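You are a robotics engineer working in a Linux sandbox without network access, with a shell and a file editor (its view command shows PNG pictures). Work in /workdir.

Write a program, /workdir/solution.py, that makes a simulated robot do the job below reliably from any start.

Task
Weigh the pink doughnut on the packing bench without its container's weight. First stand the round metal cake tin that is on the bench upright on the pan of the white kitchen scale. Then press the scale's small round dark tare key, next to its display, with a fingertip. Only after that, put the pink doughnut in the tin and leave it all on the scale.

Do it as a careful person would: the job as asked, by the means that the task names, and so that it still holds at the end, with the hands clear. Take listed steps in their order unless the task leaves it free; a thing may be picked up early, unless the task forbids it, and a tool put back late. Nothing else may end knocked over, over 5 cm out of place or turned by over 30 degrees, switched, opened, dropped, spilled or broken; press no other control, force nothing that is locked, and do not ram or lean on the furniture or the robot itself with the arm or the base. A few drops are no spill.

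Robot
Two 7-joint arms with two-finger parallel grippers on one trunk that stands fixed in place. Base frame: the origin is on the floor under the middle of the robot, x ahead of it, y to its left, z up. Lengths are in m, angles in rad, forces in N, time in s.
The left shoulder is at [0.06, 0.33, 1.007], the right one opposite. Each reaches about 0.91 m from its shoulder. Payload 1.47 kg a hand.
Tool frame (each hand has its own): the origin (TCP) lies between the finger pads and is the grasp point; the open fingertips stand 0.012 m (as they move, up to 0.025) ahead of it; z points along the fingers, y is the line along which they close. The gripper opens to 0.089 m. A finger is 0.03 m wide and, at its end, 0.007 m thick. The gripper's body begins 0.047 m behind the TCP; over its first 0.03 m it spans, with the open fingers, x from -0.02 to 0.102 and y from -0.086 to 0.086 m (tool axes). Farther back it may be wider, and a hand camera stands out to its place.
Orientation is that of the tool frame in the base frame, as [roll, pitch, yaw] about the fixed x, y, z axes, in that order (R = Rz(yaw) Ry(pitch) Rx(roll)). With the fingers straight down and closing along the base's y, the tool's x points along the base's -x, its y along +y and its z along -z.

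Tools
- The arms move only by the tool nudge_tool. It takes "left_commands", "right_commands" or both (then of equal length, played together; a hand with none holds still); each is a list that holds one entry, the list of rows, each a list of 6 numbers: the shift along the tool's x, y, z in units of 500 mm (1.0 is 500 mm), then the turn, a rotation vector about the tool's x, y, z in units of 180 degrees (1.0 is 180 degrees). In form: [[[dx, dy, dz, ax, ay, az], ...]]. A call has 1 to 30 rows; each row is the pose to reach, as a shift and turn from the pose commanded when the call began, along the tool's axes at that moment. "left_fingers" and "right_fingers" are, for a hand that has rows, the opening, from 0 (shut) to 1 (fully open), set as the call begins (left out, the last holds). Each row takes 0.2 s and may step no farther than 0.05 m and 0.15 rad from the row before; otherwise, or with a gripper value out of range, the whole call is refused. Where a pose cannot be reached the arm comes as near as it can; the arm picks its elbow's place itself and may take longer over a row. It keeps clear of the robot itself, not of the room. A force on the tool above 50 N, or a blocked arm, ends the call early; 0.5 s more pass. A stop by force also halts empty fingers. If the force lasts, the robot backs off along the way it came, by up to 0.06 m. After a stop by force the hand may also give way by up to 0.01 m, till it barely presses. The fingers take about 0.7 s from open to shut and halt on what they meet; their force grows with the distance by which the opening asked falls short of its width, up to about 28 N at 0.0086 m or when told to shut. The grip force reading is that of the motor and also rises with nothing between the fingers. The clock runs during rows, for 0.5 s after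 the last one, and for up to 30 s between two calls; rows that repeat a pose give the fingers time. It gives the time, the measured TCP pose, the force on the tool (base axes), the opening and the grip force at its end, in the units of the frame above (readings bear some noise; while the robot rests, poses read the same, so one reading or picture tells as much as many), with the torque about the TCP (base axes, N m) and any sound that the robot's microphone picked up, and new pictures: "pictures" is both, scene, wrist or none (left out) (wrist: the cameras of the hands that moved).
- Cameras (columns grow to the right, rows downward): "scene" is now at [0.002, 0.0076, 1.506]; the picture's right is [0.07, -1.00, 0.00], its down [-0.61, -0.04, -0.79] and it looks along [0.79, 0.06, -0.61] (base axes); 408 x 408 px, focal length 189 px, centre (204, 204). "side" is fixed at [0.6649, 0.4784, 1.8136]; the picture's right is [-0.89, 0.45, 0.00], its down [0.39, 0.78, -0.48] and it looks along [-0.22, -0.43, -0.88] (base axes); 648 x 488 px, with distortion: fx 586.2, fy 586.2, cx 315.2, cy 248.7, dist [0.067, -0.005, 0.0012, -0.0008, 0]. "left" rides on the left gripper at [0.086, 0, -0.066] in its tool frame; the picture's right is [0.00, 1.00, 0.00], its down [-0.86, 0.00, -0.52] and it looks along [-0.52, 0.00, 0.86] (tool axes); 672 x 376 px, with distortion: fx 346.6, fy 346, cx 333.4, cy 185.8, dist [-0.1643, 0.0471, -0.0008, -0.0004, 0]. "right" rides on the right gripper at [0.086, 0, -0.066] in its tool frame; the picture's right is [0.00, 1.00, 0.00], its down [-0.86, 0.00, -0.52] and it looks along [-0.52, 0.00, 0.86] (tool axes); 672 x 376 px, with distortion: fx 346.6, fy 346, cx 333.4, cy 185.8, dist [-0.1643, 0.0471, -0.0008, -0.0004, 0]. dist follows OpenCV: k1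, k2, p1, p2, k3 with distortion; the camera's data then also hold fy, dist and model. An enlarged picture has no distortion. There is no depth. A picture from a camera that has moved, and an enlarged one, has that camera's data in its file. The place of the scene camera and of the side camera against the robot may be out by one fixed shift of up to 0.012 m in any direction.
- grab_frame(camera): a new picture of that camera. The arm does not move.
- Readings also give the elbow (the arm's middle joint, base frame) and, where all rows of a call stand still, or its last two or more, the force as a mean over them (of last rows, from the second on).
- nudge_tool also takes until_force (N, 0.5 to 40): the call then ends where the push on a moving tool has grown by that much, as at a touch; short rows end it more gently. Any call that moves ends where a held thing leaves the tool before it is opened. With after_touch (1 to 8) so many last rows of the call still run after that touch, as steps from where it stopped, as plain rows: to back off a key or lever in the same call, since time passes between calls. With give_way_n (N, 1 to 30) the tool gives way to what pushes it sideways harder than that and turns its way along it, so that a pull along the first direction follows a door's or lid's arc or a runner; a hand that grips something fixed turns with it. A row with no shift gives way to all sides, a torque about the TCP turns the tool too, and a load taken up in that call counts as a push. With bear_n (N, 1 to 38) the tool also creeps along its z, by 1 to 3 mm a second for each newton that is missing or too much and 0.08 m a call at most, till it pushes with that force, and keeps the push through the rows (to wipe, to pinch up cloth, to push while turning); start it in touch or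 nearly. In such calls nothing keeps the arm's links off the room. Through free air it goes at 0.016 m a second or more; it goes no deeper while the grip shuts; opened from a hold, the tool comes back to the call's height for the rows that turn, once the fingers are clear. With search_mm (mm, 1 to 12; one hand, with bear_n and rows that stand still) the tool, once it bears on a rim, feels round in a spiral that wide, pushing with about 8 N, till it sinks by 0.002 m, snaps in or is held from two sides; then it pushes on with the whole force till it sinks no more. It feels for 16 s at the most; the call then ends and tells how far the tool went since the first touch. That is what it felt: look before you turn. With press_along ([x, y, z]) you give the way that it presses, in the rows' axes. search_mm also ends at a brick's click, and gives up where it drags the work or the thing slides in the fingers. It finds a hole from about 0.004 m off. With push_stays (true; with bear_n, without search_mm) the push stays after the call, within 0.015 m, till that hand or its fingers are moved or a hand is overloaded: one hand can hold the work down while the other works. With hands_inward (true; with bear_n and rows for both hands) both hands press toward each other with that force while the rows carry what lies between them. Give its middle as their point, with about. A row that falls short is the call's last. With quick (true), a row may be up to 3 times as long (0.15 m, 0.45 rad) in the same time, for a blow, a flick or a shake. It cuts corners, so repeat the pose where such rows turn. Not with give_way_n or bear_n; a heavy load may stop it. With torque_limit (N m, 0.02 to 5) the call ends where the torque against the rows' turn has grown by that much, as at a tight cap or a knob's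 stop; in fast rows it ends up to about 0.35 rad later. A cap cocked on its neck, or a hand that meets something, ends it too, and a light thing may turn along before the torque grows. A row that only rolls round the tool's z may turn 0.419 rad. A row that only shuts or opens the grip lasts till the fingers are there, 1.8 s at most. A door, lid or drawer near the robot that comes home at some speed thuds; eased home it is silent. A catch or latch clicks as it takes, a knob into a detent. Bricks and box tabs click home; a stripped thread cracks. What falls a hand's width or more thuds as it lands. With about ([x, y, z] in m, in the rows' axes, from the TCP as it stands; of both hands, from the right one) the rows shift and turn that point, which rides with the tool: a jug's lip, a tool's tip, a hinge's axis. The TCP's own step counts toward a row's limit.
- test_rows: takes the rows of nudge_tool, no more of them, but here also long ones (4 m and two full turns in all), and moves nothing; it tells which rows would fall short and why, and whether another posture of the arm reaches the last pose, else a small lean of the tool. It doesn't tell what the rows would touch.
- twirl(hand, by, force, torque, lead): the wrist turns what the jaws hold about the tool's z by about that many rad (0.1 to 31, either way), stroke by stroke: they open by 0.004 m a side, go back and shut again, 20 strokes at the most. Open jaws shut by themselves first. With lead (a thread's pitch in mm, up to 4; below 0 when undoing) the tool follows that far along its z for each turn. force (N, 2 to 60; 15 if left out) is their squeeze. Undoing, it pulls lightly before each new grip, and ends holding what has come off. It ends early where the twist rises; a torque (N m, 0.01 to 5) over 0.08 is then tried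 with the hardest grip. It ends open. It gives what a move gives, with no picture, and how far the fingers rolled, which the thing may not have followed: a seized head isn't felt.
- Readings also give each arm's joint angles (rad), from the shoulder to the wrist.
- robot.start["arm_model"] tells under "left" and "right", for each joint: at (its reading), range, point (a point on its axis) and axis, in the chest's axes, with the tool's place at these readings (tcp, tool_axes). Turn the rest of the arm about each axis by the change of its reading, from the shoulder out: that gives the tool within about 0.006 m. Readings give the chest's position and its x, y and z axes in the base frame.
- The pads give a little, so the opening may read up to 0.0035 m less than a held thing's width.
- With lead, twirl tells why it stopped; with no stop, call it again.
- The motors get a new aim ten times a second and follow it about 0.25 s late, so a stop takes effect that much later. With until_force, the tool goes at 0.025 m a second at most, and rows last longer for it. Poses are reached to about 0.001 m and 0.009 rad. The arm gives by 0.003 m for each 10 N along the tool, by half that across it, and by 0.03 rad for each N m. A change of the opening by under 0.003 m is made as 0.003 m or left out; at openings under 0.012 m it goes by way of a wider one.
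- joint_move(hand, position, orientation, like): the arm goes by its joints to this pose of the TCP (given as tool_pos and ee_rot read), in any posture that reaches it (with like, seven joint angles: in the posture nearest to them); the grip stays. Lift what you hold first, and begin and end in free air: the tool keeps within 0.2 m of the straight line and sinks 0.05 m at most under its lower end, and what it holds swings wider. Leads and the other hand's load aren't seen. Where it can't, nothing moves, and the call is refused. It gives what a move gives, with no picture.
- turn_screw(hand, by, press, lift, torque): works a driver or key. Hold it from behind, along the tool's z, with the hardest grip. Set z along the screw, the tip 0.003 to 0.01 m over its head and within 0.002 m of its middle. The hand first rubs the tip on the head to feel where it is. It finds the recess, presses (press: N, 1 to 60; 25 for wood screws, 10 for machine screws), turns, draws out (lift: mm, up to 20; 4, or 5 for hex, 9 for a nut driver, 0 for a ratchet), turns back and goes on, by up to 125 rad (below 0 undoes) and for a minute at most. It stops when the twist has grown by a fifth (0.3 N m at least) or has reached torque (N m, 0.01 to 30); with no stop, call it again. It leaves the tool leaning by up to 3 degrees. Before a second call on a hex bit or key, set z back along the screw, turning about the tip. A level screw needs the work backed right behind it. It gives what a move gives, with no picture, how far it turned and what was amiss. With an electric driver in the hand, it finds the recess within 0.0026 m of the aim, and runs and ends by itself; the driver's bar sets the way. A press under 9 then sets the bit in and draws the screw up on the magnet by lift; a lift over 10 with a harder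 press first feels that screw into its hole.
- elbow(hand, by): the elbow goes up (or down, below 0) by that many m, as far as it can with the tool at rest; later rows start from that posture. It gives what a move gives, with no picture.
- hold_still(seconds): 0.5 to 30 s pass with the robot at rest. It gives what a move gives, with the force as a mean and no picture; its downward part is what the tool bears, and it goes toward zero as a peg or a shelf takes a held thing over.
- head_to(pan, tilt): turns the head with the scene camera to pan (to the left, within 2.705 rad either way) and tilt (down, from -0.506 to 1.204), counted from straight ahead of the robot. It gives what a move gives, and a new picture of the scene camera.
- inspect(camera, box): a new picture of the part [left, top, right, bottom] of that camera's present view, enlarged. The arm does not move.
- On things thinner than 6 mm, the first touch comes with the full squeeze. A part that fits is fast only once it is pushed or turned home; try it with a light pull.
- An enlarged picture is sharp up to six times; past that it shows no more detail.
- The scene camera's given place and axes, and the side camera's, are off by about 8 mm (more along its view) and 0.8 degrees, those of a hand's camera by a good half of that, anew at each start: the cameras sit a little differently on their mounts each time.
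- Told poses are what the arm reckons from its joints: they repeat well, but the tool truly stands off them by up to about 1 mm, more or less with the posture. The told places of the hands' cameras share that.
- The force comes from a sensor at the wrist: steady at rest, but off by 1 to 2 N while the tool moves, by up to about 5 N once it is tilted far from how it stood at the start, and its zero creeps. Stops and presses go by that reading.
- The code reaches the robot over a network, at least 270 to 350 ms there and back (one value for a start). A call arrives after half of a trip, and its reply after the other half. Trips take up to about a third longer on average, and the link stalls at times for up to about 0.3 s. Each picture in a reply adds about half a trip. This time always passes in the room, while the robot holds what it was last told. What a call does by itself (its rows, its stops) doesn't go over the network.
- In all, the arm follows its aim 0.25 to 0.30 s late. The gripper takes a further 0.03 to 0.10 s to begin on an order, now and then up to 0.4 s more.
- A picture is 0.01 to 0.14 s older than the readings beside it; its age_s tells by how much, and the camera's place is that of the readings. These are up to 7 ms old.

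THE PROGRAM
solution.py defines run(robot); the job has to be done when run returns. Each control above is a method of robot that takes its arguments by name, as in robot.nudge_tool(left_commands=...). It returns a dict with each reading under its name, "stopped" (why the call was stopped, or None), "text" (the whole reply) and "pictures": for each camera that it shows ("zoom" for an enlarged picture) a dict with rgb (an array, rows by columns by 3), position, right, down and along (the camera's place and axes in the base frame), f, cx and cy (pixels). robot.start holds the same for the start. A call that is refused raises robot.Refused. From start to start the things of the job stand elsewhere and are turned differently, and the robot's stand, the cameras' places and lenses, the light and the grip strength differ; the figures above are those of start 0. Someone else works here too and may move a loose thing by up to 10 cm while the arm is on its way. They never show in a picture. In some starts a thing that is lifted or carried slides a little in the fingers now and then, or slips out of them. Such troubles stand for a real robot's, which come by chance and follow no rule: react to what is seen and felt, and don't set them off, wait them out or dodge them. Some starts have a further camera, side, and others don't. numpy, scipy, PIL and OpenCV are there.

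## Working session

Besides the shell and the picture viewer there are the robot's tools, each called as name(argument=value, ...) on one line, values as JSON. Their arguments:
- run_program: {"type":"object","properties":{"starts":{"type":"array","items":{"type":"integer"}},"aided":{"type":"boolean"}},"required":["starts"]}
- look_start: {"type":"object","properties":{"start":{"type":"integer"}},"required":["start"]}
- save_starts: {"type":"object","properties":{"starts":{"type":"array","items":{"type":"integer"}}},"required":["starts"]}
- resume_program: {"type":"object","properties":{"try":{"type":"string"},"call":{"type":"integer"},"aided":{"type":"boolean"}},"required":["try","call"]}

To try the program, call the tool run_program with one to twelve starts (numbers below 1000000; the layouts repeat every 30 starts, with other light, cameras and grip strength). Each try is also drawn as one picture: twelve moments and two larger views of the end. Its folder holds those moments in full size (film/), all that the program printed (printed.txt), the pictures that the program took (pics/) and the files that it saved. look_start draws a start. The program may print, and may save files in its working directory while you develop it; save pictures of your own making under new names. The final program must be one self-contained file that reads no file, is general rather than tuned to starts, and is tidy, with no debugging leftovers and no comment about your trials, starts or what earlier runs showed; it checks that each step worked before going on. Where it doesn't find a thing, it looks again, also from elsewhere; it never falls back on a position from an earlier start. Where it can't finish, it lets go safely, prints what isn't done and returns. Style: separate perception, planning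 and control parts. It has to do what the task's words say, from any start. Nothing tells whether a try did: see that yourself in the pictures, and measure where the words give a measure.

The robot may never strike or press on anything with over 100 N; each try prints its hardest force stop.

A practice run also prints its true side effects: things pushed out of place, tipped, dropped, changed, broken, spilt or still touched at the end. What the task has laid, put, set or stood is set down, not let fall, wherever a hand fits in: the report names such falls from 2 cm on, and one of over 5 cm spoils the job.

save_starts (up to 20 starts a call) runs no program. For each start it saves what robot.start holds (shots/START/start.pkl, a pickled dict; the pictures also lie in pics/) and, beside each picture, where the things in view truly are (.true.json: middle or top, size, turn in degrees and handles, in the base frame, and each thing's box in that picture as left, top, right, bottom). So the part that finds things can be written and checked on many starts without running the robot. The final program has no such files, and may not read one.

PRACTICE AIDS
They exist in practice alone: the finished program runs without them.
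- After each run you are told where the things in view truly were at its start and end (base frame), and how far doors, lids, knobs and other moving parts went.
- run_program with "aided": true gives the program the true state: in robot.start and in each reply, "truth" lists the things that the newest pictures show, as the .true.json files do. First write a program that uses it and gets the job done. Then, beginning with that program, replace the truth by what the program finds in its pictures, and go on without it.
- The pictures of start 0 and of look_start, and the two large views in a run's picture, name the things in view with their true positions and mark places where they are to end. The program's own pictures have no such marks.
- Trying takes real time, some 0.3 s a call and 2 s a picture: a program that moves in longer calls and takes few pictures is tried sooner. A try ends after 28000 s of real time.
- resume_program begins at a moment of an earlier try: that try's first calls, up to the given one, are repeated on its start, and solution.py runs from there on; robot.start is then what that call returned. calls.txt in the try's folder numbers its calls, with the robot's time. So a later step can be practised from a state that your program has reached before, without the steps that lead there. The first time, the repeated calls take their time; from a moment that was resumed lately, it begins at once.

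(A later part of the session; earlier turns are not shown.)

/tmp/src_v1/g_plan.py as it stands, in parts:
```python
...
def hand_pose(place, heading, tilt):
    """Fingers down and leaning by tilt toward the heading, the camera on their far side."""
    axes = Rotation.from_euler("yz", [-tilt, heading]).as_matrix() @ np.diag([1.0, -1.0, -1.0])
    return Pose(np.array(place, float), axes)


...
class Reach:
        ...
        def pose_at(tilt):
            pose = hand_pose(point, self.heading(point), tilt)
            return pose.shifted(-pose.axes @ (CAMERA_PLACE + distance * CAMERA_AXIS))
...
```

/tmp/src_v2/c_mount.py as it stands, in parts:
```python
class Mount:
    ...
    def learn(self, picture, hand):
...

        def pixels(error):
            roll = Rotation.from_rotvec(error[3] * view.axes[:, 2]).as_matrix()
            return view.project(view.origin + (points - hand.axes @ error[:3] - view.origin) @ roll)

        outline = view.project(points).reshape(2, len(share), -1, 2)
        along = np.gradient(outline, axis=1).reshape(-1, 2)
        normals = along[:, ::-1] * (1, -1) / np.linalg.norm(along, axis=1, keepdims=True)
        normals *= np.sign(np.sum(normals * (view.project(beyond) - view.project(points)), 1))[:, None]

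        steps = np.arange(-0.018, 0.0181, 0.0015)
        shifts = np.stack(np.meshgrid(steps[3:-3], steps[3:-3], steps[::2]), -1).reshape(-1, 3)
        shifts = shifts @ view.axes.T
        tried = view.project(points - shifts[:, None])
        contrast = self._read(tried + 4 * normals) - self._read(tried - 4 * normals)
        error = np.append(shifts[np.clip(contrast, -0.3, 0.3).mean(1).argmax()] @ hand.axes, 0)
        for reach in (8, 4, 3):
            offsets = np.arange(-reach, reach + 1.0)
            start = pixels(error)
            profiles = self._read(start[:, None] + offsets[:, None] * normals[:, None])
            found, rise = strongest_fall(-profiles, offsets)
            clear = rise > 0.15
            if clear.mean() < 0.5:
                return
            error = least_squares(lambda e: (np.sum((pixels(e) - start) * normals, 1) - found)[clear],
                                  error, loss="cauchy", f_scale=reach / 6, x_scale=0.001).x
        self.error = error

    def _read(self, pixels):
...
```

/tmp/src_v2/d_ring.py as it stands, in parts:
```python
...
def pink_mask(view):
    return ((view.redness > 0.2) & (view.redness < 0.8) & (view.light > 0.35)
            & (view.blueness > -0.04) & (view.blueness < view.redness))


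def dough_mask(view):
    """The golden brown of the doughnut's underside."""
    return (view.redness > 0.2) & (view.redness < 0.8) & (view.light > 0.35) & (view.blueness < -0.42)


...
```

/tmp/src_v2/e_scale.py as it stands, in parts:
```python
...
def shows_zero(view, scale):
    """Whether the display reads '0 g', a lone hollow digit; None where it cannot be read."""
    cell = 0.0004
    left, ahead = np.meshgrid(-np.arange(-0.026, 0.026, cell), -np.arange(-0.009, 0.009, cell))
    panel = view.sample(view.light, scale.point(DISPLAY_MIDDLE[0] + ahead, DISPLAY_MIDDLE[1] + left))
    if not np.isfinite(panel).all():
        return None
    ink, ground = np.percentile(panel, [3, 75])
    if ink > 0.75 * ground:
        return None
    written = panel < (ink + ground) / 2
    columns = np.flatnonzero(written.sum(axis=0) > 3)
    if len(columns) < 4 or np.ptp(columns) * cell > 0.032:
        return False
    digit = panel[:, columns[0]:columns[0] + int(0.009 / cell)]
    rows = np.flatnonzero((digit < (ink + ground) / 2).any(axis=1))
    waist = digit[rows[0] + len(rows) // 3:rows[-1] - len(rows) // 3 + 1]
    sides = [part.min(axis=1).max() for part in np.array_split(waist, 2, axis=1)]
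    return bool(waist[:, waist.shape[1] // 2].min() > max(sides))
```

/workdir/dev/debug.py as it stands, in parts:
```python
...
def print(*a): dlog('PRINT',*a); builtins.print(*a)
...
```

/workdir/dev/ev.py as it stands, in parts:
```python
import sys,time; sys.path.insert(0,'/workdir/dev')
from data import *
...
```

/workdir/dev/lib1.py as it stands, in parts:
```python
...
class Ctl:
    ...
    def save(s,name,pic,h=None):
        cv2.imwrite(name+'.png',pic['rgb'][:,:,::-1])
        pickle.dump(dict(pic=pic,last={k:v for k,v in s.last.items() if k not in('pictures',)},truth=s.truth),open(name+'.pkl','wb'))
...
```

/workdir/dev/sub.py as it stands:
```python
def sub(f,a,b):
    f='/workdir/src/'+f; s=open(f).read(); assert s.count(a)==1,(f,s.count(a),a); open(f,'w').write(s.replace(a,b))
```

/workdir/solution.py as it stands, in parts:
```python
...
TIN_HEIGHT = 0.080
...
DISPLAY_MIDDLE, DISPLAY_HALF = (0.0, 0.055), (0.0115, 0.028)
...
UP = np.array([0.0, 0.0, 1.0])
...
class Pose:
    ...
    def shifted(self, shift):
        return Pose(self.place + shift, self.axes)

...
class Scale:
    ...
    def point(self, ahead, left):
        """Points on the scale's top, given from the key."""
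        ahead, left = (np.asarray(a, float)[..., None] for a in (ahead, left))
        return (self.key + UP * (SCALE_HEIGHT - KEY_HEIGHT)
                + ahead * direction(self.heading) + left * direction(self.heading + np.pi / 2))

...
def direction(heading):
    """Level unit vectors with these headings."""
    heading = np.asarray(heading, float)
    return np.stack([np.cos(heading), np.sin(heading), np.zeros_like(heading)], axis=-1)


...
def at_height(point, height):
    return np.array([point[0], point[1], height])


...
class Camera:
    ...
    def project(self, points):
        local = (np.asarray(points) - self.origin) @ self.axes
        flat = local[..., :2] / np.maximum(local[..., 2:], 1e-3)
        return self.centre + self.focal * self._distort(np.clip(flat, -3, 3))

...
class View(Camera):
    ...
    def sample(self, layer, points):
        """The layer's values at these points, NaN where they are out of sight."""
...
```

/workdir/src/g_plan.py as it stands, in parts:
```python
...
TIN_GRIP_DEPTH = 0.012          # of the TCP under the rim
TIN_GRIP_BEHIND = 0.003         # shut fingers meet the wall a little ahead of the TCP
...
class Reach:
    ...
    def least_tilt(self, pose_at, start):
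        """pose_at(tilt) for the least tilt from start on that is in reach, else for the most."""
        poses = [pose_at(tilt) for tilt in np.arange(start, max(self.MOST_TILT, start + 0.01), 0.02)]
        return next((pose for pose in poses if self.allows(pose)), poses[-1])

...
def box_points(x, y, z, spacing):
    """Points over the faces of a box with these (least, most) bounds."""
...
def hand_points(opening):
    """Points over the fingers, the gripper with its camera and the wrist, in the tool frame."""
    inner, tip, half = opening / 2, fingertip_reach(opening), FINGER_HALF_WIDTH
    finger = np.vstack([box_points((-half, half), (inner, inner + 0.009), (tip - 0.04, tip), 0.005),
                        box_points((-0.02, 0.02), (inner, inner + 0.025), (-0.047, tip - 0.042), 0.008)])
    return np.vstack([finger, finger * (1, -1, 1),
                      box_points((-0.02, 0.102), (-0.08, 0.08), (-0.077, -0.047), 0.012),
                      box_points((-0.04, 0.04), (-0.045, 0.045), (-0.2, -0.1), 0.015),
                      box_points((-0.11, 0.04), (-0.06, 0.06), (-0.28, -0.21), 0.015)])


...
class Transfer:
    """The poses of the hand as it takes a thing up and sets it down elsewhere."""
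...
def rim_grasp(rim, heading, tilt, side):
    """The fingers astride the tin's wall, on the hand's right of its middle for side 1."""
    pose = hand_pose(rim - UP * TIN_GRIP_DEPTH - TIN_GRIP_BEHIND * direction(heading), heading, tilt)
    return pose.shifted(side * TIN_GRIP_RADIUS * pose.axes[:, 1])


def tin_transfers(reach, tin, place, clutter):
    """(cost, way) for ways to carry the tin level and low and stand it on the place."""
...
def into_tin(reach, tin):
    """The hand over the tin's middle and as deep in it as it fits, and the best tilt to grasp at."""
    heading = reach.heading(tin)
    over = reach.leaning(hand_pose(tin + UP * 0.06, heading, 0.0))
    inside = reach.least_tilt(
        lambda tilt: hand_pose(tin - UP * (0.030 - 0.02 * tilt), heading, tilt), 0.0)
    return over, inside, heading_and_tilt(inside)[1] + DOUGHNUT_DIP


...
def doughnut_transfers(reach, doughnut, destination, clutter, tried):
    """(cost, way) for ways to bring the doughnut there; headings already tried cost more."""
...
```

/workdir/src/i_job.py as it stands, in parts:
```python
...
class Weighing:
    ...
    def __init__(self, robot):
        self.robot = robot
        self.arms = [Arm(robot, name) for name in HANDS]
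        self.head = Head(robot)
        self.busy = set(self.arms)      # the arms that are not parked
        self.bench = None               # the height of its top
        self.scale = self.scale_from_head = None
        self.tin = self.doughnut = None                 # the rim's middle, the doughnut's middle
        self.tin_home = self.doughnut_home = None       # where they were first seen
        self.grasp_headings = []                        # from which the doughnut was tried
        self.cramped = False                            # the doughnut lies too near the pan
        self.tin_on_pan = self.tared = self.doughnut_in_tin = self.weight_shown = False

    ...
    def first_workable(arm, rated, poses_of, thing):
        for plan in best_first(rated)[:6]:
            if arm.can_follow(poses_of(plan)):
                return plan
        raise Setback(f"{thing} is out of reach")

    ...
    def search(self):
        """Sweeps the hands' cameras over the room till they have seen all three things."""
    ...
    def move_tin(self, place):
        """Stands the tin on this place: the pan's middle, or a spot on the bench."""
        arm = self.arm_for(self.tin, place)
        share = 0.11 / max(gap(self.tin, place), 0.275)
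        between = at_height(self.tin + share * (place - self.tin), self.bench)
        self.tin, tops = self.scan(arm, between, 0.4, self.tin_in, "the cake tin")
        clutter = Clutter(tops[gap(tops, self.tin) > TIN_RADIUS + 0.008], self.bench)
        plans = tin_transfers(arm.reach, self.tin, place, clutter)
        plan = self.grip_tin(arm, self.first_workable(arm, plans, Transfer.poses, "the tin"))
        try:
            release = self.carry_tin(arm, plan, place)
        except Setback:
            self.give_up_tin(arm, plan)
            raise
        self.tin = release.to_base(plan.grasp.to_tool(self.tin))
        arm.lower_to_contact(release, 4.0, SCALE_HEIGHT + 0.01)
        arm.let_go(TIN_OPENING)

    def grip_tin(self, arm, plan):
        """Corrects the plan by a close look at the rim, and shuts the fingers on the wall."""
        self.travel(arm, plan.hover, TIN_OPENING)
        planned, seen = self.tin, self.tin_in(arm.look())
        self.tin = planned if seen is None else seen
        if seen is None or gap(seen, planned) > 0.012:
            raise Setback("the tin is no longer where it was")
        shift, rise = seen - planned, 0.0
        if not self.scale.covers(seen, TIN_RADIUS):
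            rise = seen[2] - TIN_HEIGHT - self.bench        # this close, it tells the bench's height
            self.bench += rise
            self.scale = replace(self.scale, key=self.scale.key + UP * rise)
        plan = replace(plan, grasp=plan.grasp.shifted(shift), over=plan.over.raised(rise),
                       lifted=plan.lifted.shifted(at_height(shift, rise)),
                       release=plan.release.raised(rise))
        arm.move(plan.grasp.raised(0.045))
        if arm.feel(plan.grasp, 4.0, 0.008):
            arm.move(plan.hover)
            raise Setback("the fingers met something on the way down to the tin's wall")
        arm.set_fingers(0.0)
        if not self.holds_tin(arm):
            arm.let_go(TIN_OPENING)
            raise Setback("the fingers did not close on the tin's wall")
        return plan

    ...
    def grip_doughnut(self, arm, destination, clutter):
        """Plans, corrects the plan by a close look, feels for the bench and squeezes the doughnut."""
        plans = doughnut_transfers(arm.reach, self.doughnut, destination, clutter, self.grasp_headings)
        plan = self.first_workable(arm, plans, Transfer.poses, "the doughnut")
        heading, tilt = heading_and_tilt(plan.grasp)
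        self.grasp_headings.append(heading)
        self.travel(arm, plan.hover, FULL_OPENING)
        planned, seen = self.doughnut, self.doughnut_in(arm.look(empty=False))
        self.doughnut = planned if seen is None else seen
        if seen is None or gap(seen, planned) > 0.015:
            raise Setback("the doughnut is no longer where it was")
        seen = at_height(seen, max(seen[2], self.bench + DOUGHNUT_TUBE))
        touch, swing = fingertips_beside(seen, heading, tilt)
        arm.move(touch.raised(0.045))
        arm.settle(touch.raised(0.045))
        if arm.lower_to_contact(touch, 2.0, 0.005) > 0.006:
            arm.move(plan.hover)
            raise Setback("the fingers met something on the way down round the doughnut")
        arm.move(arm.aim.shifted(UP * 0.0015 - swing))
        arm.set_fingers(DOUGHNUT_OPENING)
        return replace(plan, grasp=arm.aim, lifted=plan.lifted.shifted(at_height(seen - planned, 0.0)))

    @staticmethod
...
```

```bash
cd /workdir; cat > /tmp/ed.py <<'E'
import sys; sys.path.insert(0,'/workdir/dev')
from sub import sub
J='i_job.py'; P='g_plan.py'
sub('c_mount.py','''        normals *= np.sign(np.sum(normals * (view.project(beyond) - view.project(points)), 1))[:, None]
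''','''        outward = view.project(beyond) - view.project(points)
        normals *= np.sign(np.sum(normals * outward, axis=1, keepdims=True))
''')
sub('c_mount.py','''            error = least_squares(lambda e: (np.sum((pixels(e) - start) * normals, 1) - found)[clear],
                                  error, loss="cauchy", f_scale=reach / 6, x_scale=0.001).x
''','''            error = least_squares(
                lambda trial: (np.sum((pixels(trial) - start) * normals, axis=1) - found)[clear],
                error, loss="cauchy", f_scale=reach / 6, x_scale=0.001).x
''')
sub('d_ring.py','''    return (view.redness > 0.2) & (view.redness < 0.8) & (view.light > 0.35) & (view.blueness < -0.42)
''','''    return ((view.redness > 0.2) & (view.redness < 0.8) & (view.light > 0.35)
            & (view.blueness < -0.42))
''')
sub('e_scale.py','''    panel = view.sample(view.light, scale.point(DISPLAY_MIDDLE[0] + ahead, DISPLAY_MIDDLE[1] + left))
''','''    points = scale.point(DISPLAY_MIDDLE[0] + ahead, DISPLAY_MIDDLE[1] + left)
    panel = view.sample(view.light, points)
''')
sub(P,'''        poses = [pose_at(tilt) for tilt in np.arange(start, max(self.MOST_TILT, start + 0.01), 0.02)]
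''','''        tilts = np.arange(start, max(self.MOST_TILT, start + 0.01), 0.02)
        poses = [pose_at(tilt) for tilt in tilts]
''')
sub(P,'''    finger = np.vstack([box_points((-half, half), (inner, inner + 0.009), (tip - 0.04, tip), 0.005),
                        box_points((-0.02, 0.02), (inner, inner + 0.025), (-0.047, tip - 0.042), 0.008)])
''','''    finger = np.vstack([
        box_points((-half, half), (inner, inner + 0.009), (tip - 0.04, tip), 0.005),
        box_points((-0.02, 0.02), (inner, inner + 0.025), (-0.047, tip - 0.042), 0.008)])
''')
sub(P,'''    pose = hand_pose(rim - UP * TIN_GRIP_DEPTH - TIN_GRIP_BEHIND * direction(heading), heading, tilt)
''','''    middle = rim - UP * TIN_GRIP_DEPTH - TIN_GRIP_BEHIND * direction(heading)
    pose = hand_pose(middle, heading, tilt)
''')
sub(P,'''"""The hand over the tin's middle and as deep in it as it fits, and the best tilt to grasp at."""''','''"""The hand over the tin and as deep in it as it fits, and the best tilt to grasp at."""''')
sub(J,'''            rise = seen[2] - TIN_HEIGHT - self.bench        # this close, it tells the bench's height
''','''            rise = seen[2] - TIN_HEIGHT - self.bench    # this close, it tells the bench's height
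''')
sub(J,'''"""Plans, corrects the plan by a close look, feels for the bench and squeezes the doughnut."""
        plans = doughnut_transfers(arm.reach, self.doughnut, destination, clutter, self.grasp_headings)
        plan = self.first_workable(arm, plans, Transfer.poses, "the doughnut")''','''"""Plans, corrects the plan by a close look, feels for the bench and closes the fingers."""
        ways = doughnut_transfers(arm.reach, self.doughnut, destination, clutter, self.tried)
        plan = self.first_workable(arm, ways, Transfer.poses, "the doughnut")''')
sub(J,'''        return replace(plan, grasp=arm.aim, lifted=plan.lifted.shifted(at_height(seen - planned, 0.0)))
''','''        lifted = plan.lifted.shifted(at_height(seen - planned, 0.0))
        return replace(plan, grasp=arm.aim, lifted=lifted)
''')
sub(J,'''        self.grasp_headings = []                        # from which the doughnut was tried''','''        self.tried = []                                 # headings of the grasps at the doughnut''')
sub(J,'''        plans = tin_transfers(arm.reach, self.tin, place, clutter)
        plan = self.grip_tin(arm, self.first_workable(arm, plans, Transfer.poses, "the tin"))''','''        ways = tin_transfers(arm.reach, self.tin, place, clutter)
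        plan = self.grip_tin(arm, self.first_workable(arm, ways, Transfer.poses, "the tin"))''')
f='/workdir/src/i_job.py'; s=open(f).read().replace('self.grasp_headings','self.tried'); open(f,'w').write(s)
E
python /tmp/ed.py; dev/build.sh; awk 'length>100{print FILENAME":"FNR": "length": "$0}' solution.py; python - <<'E'
import ast,re
s=open('/workdir/solution.py').read(); t=ast.parse(s)
names=set()
for n in ast.walk(t):
    if isinstance(n,(ast.FunctionDef,ast.ClassDef)): names.add(n.name)
    if isinstance(n,ast.Name) and isinstance(n.ctx,ast.Store): names.add(n.id)
    if isinstance(n,ast.alias): names.add((n.asname or n.name).split('.')[0])
    if isinstance(n,ast.Attribute) and isinstance(n.ctx,ast.Store): names.add(n.attr)
    if isinstance(n,ast.arg): names.add(n.arg)
print([n for n in names if len(re.findall(r'\b'+n+r'\b',s))<2])
E
grep -n "self.rgb\|\.rgb\b" solution.py; grep -n "^# ---" solution.py
```

```text
1436 solution.py
[]
182:        self.rgb = picture["rgb"]
183:        self.hidden = np.zeros(self.rgb.shape[:2], np.uint8)
193:        rgb = cv2.GaussianBlur(self.rgb.astype(np.float32), (0, 0), 0.7) + 4
137:# ------------------------------------------------------------------------------ perception
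599:# -------------------------------------------------------------------------------- planning
835:# --------------------------------------------------------------------------------- control
979:# --------------------------------------------------------------------------------- the job
```

run_program(starts=[3000,3031,3062,3093,3124,3155,3186,3217,3248,3279,3310,3341])

```text
start 3000: the program ran to its end; ended at 133 s after 71 calls; force stops 0; side effects: none; picture: runs/023_start3000/film.png
truly, at the start (base frame, m): round cake tin middle [0.67, -0.28, 0.89], turned 0.0 degrees; kitchen scale pan top [0.608, -0.01, 0.868], turned -90.0 degrees; kitchen scale tare button middle [0.504, -0.065, 0.869], slid to -0.0 (shut 0.0, open 0.002); doughnut middle [0.77, 0.11, 0.866]; kitchen scale middle [0.59, -0.01, 0.859], turned -90.0 degrees; cookie middle [0.565, 0.235, 0.861], turned 0.0 degrees
truly, at the end (base frame, m): round cake tin middle [0.609, -0.011, 0.908], turned 25.0 degrees; kitchen scale pan top [0.608, -0.01, 0.868], turned -90.0 degrees; kitchen scale tare button middle [0.504, -0.065, 0.869], slid to -0.0 (shut 0.0, open 0.002); doughnut middle [0.6, -0.003, 0.889]; bread roll middle [0.561, 0.465, 0.877]; order card middle [0.55, -0.38, 0.85], turned -85.0 degrees; bread roll middle [0.68, 0.459, 0.877]; baking tray middle [0.62, 0.35, 0.859], turned 90.0 degrees; doughnut middle [0.68, 0.345, 0.87]; cookie middle [0.565, 0.235, 0.861], turned 0.0 degrees; order card middle [0.55, -0.23, 0.85], turned -90.0 degrees; desk fan vanes middle [0.845, -0.627, 1.115], turned to 0.0 degrees (shut 0.0, open 180.0); sponge middle [0.53, -0.7, 0.866]
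truly, parts that move: kitchen scale tare button slides from 0 (shut) to 2 (open) mm: -0 at the start, -0 to 1.4 on the way, -0 at the end; desk fan vanes turns from 0 (shut) to 180 (open) degrees: 0 at the start, 0 to 0 on the way, 0 at the end
Done: the doughnut lies in the tin on the tared scale.

start 3031: the program ran to its end; ended at 127 s after 71 calls; force stops 0; side effects: none; picture: runs/023_start3031/film.png
truly, at the start (base frame, m): round cake tin middle [0.67, -0.33, 0.89], turned 0.0 degrees; kitchen scale pan top [0.608, -0.06, 0.868], turned -90.0 degrees; kitchen scale tare button middle [0.504, -0.115, 0.869], slid to -0.0 (shut 0.0, open 0.002); doughnut middle [0.77, 0.06, 0.866]; order card middle [0.55, -0.28, 0.85], turned -90.0 degrees
truly, at the end (base frame, m): round cake tin middle [0.608, -0.059, 0.908], turned 27.0 degrees; kitchen scale pan top [0.608, -0.06, 0.868], turned -90.0 degrees; kitchen scale tare button middle [0.504, -0.115, 0.869], slid to -0.0 (shut 0.0, open 0.002); doughnut middle [0.6, -0.053, 0.889]; bread roll middle [0.561, 0.415, 0.877]; order card middle [0.55, -0.43, 0.85], turned -85.0 degrees; bread roll middle [0.68, 0.409, 0.877]; order card middle [0.55, -0.28, 0.85], turned -90.0 degrees; baking tray middle [0.62, 0.3, 0.859], turned 90.0 degrees; doughnut middle [0.68, 0.295, 0.87]; cookie middle [0.565, 0.185, 0.861], turned 0.0 degrees
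truly, parts that move: kitchen scale tare button slides from 0 (shut) to 2 (open) mm: -0 at the start, -0 to 1.5 on the way, -0 at the end; desk fan speed dial turns from 0 (shut) to 120 (open) degrees: 0 at the start, 0 to 0 on the way, 0 at the end
Done: the doughnut lies in the tin on the tared scale.

start 3062: the program ran to its end; ended at 123 s after 71 calls; force stops 0; side effects: none; picture: runs/023_start3062/film.png
truly, at the start (base frame, m): round cake tin middle [0.67, -0.38, 0.89], turned 0.0 degrees; kitchen scale pan top [0.608, -0.11, 0.868], turned -90.0 degrees; kitchen scale tare button middle [0.504, -0.165, 0.869], slid to -0.0 (shut 0.0, open 0.002); doughnut middle [0.77, 0.01, 0.866]; cookie middle [0.565, 0.135, 0.861], turned 0.0 degrees; kitchen scale middle [0.59, -0.11, 0.859], turned -90.0 degrees
truly, at the end (base frame, m): round cake tin middle [0.612, -0.109, 0.908], turned 25.0 degrees; kitchen scale pan top [0.608, -0.11, 0.868], turned -90.0 degrees; kitchen scale tare button middle [0.504, -0.165, 0.869], slid to -0.0 (shut 0.0, open 0.002); doughnut middle [0.604, -0.111, 0.889]; bread roll middle [0.561, 0.365, 0.877]; order card middle [0.55, -0.48, 0.85], turned -85.0 degrees; order card middle [0.55, -0.33, 0.85], turned -90.0 degrees; bread roll middle [0.68, 0.359, 0.877]; baking tray middle [0.62, 0.25, 0.859], turned 90.0 degrees; spray bottle trigger middle [0.89, -0.443, 1.075], turned to -0.0 degrees (shut 0.0, open 20.0); doughnut middle [0.68, 0.245, 0.87]
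truly, parts that move: kitchen scale tare button slides from 0 (shut) to 2 (open) mm: -0 at the start, -0 to 1.3 on the way, -0 at the end; spray bottle trigger turns from 0 (shut) to 20 (open) degrees: -0 at the start, -0 to -0 on the way, -0 at the end; desk fan speed dial turns from 0 (shut) to 120 (open) degrees: 0 at the start, 0 to 0 on the way, 0 at the end; desk fan vanes turns from 0 (shut) to 180 (open) degrees: 0 at the start, 0 to 0 on the way, 0 at the end
Done: the doughnut lies in the tin on the tared scale.

start 3093: the program ran to its end; ended at 130 s after 71 calls; force stops 0; side effects: none; picture: runs/023_start3093/film.png
truly, at the start (base frame, m): round cake tin middle [0.67, -0.28, 0.89], turned 0.0 degrees; kitchen scale pan top [0.608, -0.01, 0.868], turned -90.0 degrees; kitchen scale tare button middle [0.504, -0.065, 0.869], slid to -0.0 (shut 0.0, open 0.002); doughnut middle [0.77, 0.11, 0.866]; cookie middle [0.565, 0.235, 0.861], turned 0.0 degrees; kitchen scale middle [0.59, -0.01, 0.859], turned -90.0 degrees; order card middle [0.55, -0.23, 0.85], turned -90.0 degrees; cookie middle [0.675, 0.235, 0.861], turned 70.0 degrees
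truly, at the end (base frame, m): round cake tin middle [0.608, -0.009, 0.908], turned 26.0 degrees; kitchen scale pan top [0.608, -0.01, 0.868], turned -90.0 degrees; kitchen scale tare button middle [0.504, -0.065, 0.869], slid to -0.0 (shut 0.0, open 0.002); doughnut middle [0.599, -0.003, 0.889]; bread roll middle [0.561, 0.465, 0.877]; order card middle [0.55, -0.38, 0.85], turned -85.0 degrees; bread roll middle [0.68, 0.459, 0.877]; baking tray middle [0.62, 0.35, 0.859], turned 90.0 degrees; doughnut middle [0.68, 0.345, 0.87]; cookie middle [0.565, 0.235, 0.861], turned 0.0 degrees; order card middle [0.55, -0.23, 0.85], turned -90.0 degrees; desk fan vanes middle [0.845, -0.627, 1.115], turned to 0.0 degrees (shut 0.0, open 180.0); sponge middle [0.53, -0.7, 0.866]
truly, parts that move: kitchen scale tare button slides from 0 (shut) to 2 (open) mm: -0 at the start, -0 to 1.4 on the way, -0 at the end; desk fan speed dial turns from 0 (shut) to 120 (open) degrees: 0 at the start, 0 to 0 on the way, 0 at the end; desk fan vanes turns from 0 (shut) to 180 (open) degrees: 0 at the start, 0 to 0 on the way, 0 at the end
Done: the doughnut lies in the tin on the tared scale.

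start 3124: the program ran to its end; ended at 127 s after 72 calls; force stops 0; side effects: none; picture: runs/023_start3124/film.png
truly, at the start (base frame, m): round cake tin middle [0.72, -0.23, 0.89], turned 0.0 degrees; kitchen scale pan top [0.658, 0.04, 0.868], turned -90.0 degrees; kitchen scale tare button middle [0.554, -0.015, 0.869], slid to -0.0 (shut 0.0, open 0.002); doughnut middle [0.82, 0.16, 0.866]; sponge middle [0.58, -0.65, 0.866]
truly, at the end (base frame, m): round cake tin middle [0.651, 0.039, 0.908], turned 25.0 degrees; kitchen scale pan top [0.658, 0.04, 0.868], turned -90.0 degrees; kitchen scale tare button middle [0.554, -0.015, 0.869], slid to -0.0 (shut 0.0, open 0.002); doughnut middle [0.639, 0.043, 0.889]; bread roll middle [0.611, 0.515, 0.877]; order card middle [0.6, -0.33, 0.85], turned -85.0 degrees; cookie middle [0.615, 0.285, 0.861], turned 0.0 degrees; baking tray middle [0.67, 0.4, 0.859], turned 90.0 degrees; sponge middle [0.58, -0.65, 0.866]; bread roll middle [0.73, 0.509, 0.877]; doughnut middle [0.73, 0.395, 0.87]
truly, parts that move: kitchen scale tare button slides from 0 (shut) to 2 (open) mm: -0 at the start, -0 to 1.3 on the way, -0 at the end; desk fan speed dial turns from 0 (shut) to 120 (open) degrees: 0 at the start, 0 to 0 on the way, 0 at the end; desk fan vanes turns from 0 (shut) to 180 (open) degrees: 0 at the start, 0 to 0 on the way, 0 at the end
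Done: the doughnut lies in the tin on the tared scale.

start 3155: the program ran to its end; ended at 124 s after 70 calls; force stops 0; side effects: none; picture: runs/023_start3155/film.png
truly, at the start (base frame, m): round cake tin middle [0.72, -0.38, 0.89], turned 0.0 degrees; kitchen scale pan top [0.658, -0.11, 0.868], turned -90.0 degrees; kitchen scale tare button middle [0.554, -0.165, 0.869], slid to -0.0 (shut 0.0, open 0.002); doughnut middle [0.82, 0.01, 0.866]
truly, at the end (base frame, m): round cake tin middle [0.66, -0.107, 0.908], turned 23.0 degrees; kitchen scale pan top [0.658, -0.11, 0.868], turned -90.0 degrees; kitchen scale tare button middle [0.554, -0.165, 0.869], slid to -0.0 (shut 0.0, open 0.002); doughnut middle [0.643, -0.113, 0.889]; bread roll middle [0.611, 0.365, 0.877]; order card middle [0.6, -0.48, 0.85], turned -85.0 degrees; order card middle [0.6, -0.33, 0.85], turned -90.0 degrees; bread roll middle [0.73, 0.359, 0.877]
truly, parts that move: kitchen scale tare button slides from 0 (shut) to 2 (open) mm: -0 at the start, -0 to 1.4 on the way, -0 at the end
Done: the doughnut lies in the tin on the tared scale.

start 3186: the program ran to its end; ended at 146 s after 83 calls; force stops 0; side effects: none; picture: runs/023_start3186/film.png
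truly, at the start (base frame, m): round cake tin middle [0.77, -0.28, 0.89], turned 0.0 degrees; kitchen scale pan top [0.708, -0.01, 0.868], turned -90.0 degrees; kitchen scale tare button middle [0.604, -0.065, 0.869], slid to -0.0 (shut 0.0, open 0.002); doughnut middle [0.87, 0.11, 0.866]
truly, at the end (base frame, m): round cake tin middle [0.71, -0.009, 0.908], turned 27.0 degrees; kitchen scale pan top [0.708, -0.01, 0.868], turned -90.0 degrees; kitchen scale tare button middle [0.604, -0.065, 0.869], slid to -0.0 (shut 0.0, open 0.002); doughnut middle [0.701, -0.004, 0.889]; bread roll middle [0.661, 0.465, 0.877]; order card middle [0.65, -0.38, 0.85], turned -85.0 degrees; baking tray middle [0.72, 0.35, 0.859], turned 90.0 degrees; cookie middle [0.665, 0.235, 0.861], turned 0.0 degrees
truly, parts that move: kitchen scale tare button slides from 0 (shut) to 2 (open) mm: -0 at the start, -0 to 1.3 on the way, -0 at the end; spray bottle trigger turns from 0 (shut) to 20 (open) degrees: -0 at the start, -0 to -0 on the way, -0 at the end; desk fan speed dial turns from 0 (shut) to 120 (open) degrees: 0 at the start, 0 to 0 on the way, 0 at the end; desk fan vanes turns from 0 (shut) to 180 (open) degrees: 0 at the start, 0 to 0 on the way, 0 at the end
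Setback: the tin is no longer where it was.
Done: the doughnut lies in the tin on the tared scale.

start 3217: the program ran to its end; ended at 141 s after 83 calls; force stops 0; side effects: none; picture: runs/023_start3217/film.png
truly, at the start (base frame, m): round cake tin middle [0.67, -0.28, 0.89], turned 0.0 degrees; kitchen scale pan top [0.608, -0.01, 0.868], turned -90.0 degrees; kitchen scale tare button middle [0.504, -0.065, 0.869], slid to -0.0 (shut 0.0, open 0.002); doughnut middle [0.77, 0.11, 0.866]; cookie middle [0.565, 0.235, 0.861], turned 0.0 degrees; order card middle [0.55, -0.23, 0.85], turned -90.0 degrees
truly, at the end (base frame, m): round cake tin middle [0.608, -0.012, 0.908], turned 32.0 degrees; kitchen scale pan top [0.608, -0.01, 0.868], turned -90.0 degrees; kitchen scale tare button middle [0.504, -0.065, 0.869], slid to -0.0 (shut 0.0, open 0.002); doughnut middle [0.598, -0.006, 0.889]; bread roll middle [0.561, 0.465, 0.877]; order card middle [0.55, -0.38, 0.85], turned -85.0 degrees; bread roll middle [0.68, 0.459, 0.877]; baking tray middle [0.62, 0.35, 0.859], turned 90.0 degrees; doughnut middle [0.68, 0.345, 0.87]; cookie middle [0.565, 0.235, 0.861], turned 0.0 degrees; order card middle [0.55, -0.23, 0.85], turned -90.0 degrees; desk fan vanes middle [0.845, -0.627, 1.115], turned to 0.0 degrees (shut 0.0, open 180.0); sponge middle [0.53, -0.7, 0.866]
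truly, parts that move: kitchen scale tare button slides from 0 (shut) to 2 (open) mm: -0 at the start, -0 to 1.3 on the way, -0 at the end; desk fan speed dial turns from 0 (shut) to 120 (open) degrees: 0 at the start, 0 to 0 on the way, 0 at the end; desk fan vanes turns from 0 (shut) to 180 (open) degrees: 0 at the start, 0 to 0 on the way, 0 at the end
Setback: the tin is no longer where it was.
Done: the doughnut lies in the tin on the tared scale.

start 3248: the program ran to its end; ended at 126 s after 70 calls; force stops 0; side effects: none; picture: runs/023_start3248/film.png
truly, at the start (base frame, m): round cake tin middle [0.72, -0.38, 0.89], turned 0.0 degrees; kitchen scale pan top [0.658, -0.11, 0.868], turned -90.0 degrees; kitchen scale tare button middle [0.554, -0.165, 0.869], slid to -0.0 (shut 0.0, open 0.002); doughnut middle [0.82, 0.01, 0.866]
truly, at the end (base frame, m): round cake tin middle [0.66, -0.108, 0.908], turned 23.0 degrees; kitchen scale pan top [0.658, -0.11, 0.868], turned -90.0 degrees; kitchen scale tare button middle [0.554, -0.165, 0.869], slid to -0.0 (shut 0.0, open 0.002); doughnut middle [0.646, -0.112, 0.889]; bread roll middle [0.611, 0.365, 0.877]; order card middle [0.6, -0.48, 0.85], turned -85.0 degrees; order card middle [0.6, -0.33, 0.85], turned -90.0 degrees; bread roll middle [0.73, 0.359, 0.877]
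truly, parts that move: kitchen scale tare button slides from 0 (shut) to 2 (open) mm: -0 at the start, -0 to 1.4 on the way, -0 at the end
Done: the doughnut lies in the tin on the tared scale.

start 3279: the program ran to its end; ended at 145 s after 83 calls; force stops 0; side effects: none; picture: runs/023_start3279/film.png
truly, at the start (base frame, m): round cake tin middle [0.67, -0.28, 0.89], turned 0.0 degrees; kitchen scale pan top [0.608, -0.01, 0.868], turned -90.0 degrees; kitchen scale tare button middle [0.504, -0.065, 0.869], slid to -0.0 (shut 0.0, open 0.002); doughnut middle [0.77, 0.11, 0.866]; kitchen scale middle [0.59, -0.01, 0.859], turned -90.0 degrees; cookie middle [0.565, 0.235, 0.861], turned 0.0 degrees; order card middle [0.55, -0.23, 0.85], turned -90.0 degrees; order card middle [0.55, -0.38, 0.85], turned -85.0 degrees; cookie middle [0.675, 0.235, 0.861], turned 70.0 degrees
truly, at the end (base frame, m): round cake tin middle [0.608, -0.008, 0.908], turned 34.0 degrees; kitchen scale pan top [0.608, -0.01, 0.868], turned -90.0 degrees; kitchen scale tare button middle [0.504, -0.065, 0.869], slid to -0.0 (shut 0.0, open 0.002); doughnut middle [0.599, -0.002, 0.889]; bread roll middle [0.561, 0.465, 0.877]; order card middle [0.55, -0.38, 0.85], turned -85.0 degrees; bread roll middle [0.68, 0.459, 0.877]; baking tray middle [0.62, 0.35, 0.859], turned 90.0 degrees; doughnut middle [0.68, 0.345, 0.87]; cookie middle [0.565, 0.235, 0.861], turned 0.0 degrees; order card middle [0.55, -0.23, 0.85], turned -90.0 degrees; desk fan vanes middle [0.845, -0.627, 1.115], turned to 0.0 degrees (shut 0.0, open 180.0); sponge middle [0.53, -0.7, 0.866]
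truly, parts that move: kitchen scale tare button slides from 0 (shut) to 2 (open) mm: -0 at the start, -0 to 1.3 on the way, -0 at the end; desk fan speed dial turns from 0 (shut) to 120 (open) degrees: 0 at the start, 0 to 0 on the way, 0 at the end; desk fan vanes turns from 0 (shut) to 180 (open) degrees: 0 at the start, 0 to 0 on the way, 0 at the end
Setback: the tin is no longer where it was.
Done: the doughnut lies in the tin on the tared scale.

start 3310: the program ran to its end; ended at 132 s after 71 calls; force stops 0; side effects: none; picture: runs/023_start3310/film.png
truly, at the start (base frame, m): round cake tin middle [0.67, -0.33, 0.89], turned 0.0 degrees; kitchen scale pan top [0.608, -0.06, 0.868], turned -90.0 degrees; kitchen scale tare button middle [0.504, -0.115, 0.869], slid to -0.0 (shut 0.0, open 0.002); doughnut middle [0.77, 0.06, 0.866]; order card middle [0.55, -0.28, 0.85], turned -90.0 degrees
truly, at the end (base frame, m): round cake tin middle [0.608, -0.059, 0.908], turned 25.0 degrees; kitchen scale pan top [0.608, -0.06, 0.868], turned -90.0 degrees; kitchen scale tare button middle [0.504, -0.115, 0.869], slid to -0.0 (shut 0.0, open 0.002); doughnut middle [0.598, -0.052, 0.889]; bread roll middle [0.561, 0.415, 0.877]; order card middle [0.55, -0.43, 0.85], turned -85.0 degrees; bread roll middle [0.68, 0.409, 0.877]; order card middle [0.55, -0.28, 0.85], turned -90.0 degrees; baking tray middle [0.62, 0.3, 0.859], turned 90.0 degrees; doughnut middle [0.68, 0.295, 0.87]; cookie middle [0.565, 0.185, 0.861], turned 0.0 degrees
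truly, parts that move: kitchen scale tare button slides from 0 (shut) to 2 (open) mm: -0 at the start, -0 to 1.3 on the way, -0 at the end; desk fan speed dial turns from 0 (shut) to 120 (open) degrees: 0 at the start, 0 to 0 on the way, 0 at the end
Done: the doughnut lies in the tin on the tared scale.

start 3341: the program ran to its end; ended at 128 s after 71 calls; force stops 0; side effects: none; picture: runs/023_start3341/film.png
truly, at the start (base frame, m): round cake tin middle [0.67, -0.23, 0.89], turned 0.0 degrees; kitchen scale pan top [0.608, 0.04, 0.868], turned -90.0 degrees; kitchen scale tare button middle [0.504, -0.015, 0.869], slid to -0.0 (shut 0.0, open 0.002); doughnut middle [0.77, 0.16, 0.866]; kitchen scale middle [0.59, 0.04, 0.859], turned -90.0 degrees; order card middle [0.55, -0.18, 0.85], turned -90.0 degrees; order card middle [0.55, -0.33, 0.85], turned -85.0 degrees; cookie middle [0.565, 0.285, 0.861], turned 0.0 degrees
truly, at the end (base frame, m): round cake tin middle [0.605, 0.041, 0.908], turned 25.0 degrees; kitchen scale pan top [0.608, 0.04, 0.868], turned -90.0 degrees; kitchen scale tare button middle [0.504, -0.015, 0.869], slid to -0.0 (shut 0.0, open 0.002); doughnut middle [0.594, 0.046, 0.889]; bread roll middle [0.561, 0.515, 0.877]; order card middle [0.55, -0.33, 0.85], turned -85.0 degrees; baking tray middle [0.62, 0.4, 0.859], turned 90.0 degrees; cookie middle [0.565, 0.285, 0.861], turned 0.0 degrees; bread roll middle [0.68, 0.509, 0.877]; doughnut middle [0.68, 0.395, 0.87]; desk fan vanes middle [0.845, -0.577, 1.115], turned to 0.0 degrees (shut 0.0, open 180.0); sponge middle [0.53, -0.65, 0.866]; cookie middle [0.675, 0.285, 0.861], turned 70.0 degrees
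truly, parts that move: kitchen scale tare button slides from 0 (shut) to 2 (open) mm: -0 at the start, -0 to 1.4 on the way, -0 at the end; desk fan speed dial turns from 0 (shut) to 120 (open) degrees: 0 at the start, 0 to 0 on the way, 0 at the end; desk fan vanes turns from 0 (shut) to 180 (open) degrees: 0 at the start, 0 to 0 on the way, 0 at the end
Done: the doughnut lies in the tin on the tared scale.
```

```bash
cd /workdir; ls runs/023_start3000 runs/023_start3000/pics | tail -22; cat > dev/ends.py <<'E'
import sys,glob,re
from PIL import Image, ImageDraw
runs=sorted(sum((glob.glob('/workdir/runs/'+a+'_*') for a in sys.argv[1:]),[]))
W,H=300,300; cols=6; im=Image.new('RGB',(W*cols,H*((len(runs)+cols-1)//cols)))
for i,r in enumerate(runs):
    p=sorted(f for f in glob.glob(r+'/pics/*.png') if re.search('left|right',f.split('/')[-1]))[-1]
    t=Image.open(p).convert('RGB').crop((180,0,490,310)).resize((W,H)); ImageDraw.Draw(t).text((4,4),r.split('start')[1],fill=(0,0,255)); im.paste(t,(i%cols*W,i//cols*H))
im.save('/tmp/a.png')
E
python dev/ends.py 023
```

```text
047_right.json
047_right.png
053_right.json
053_right.png
057_left.json
057_left.png
060_left.json
060_left.png
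062_left.json
062_left.png
064_left.json
064_left.png
068_left.json
068_left.png
075_left.json
075_left.png
078_left.json
078_left.png
081_left.json
081_left.png
087_left.json
087_left.png
```

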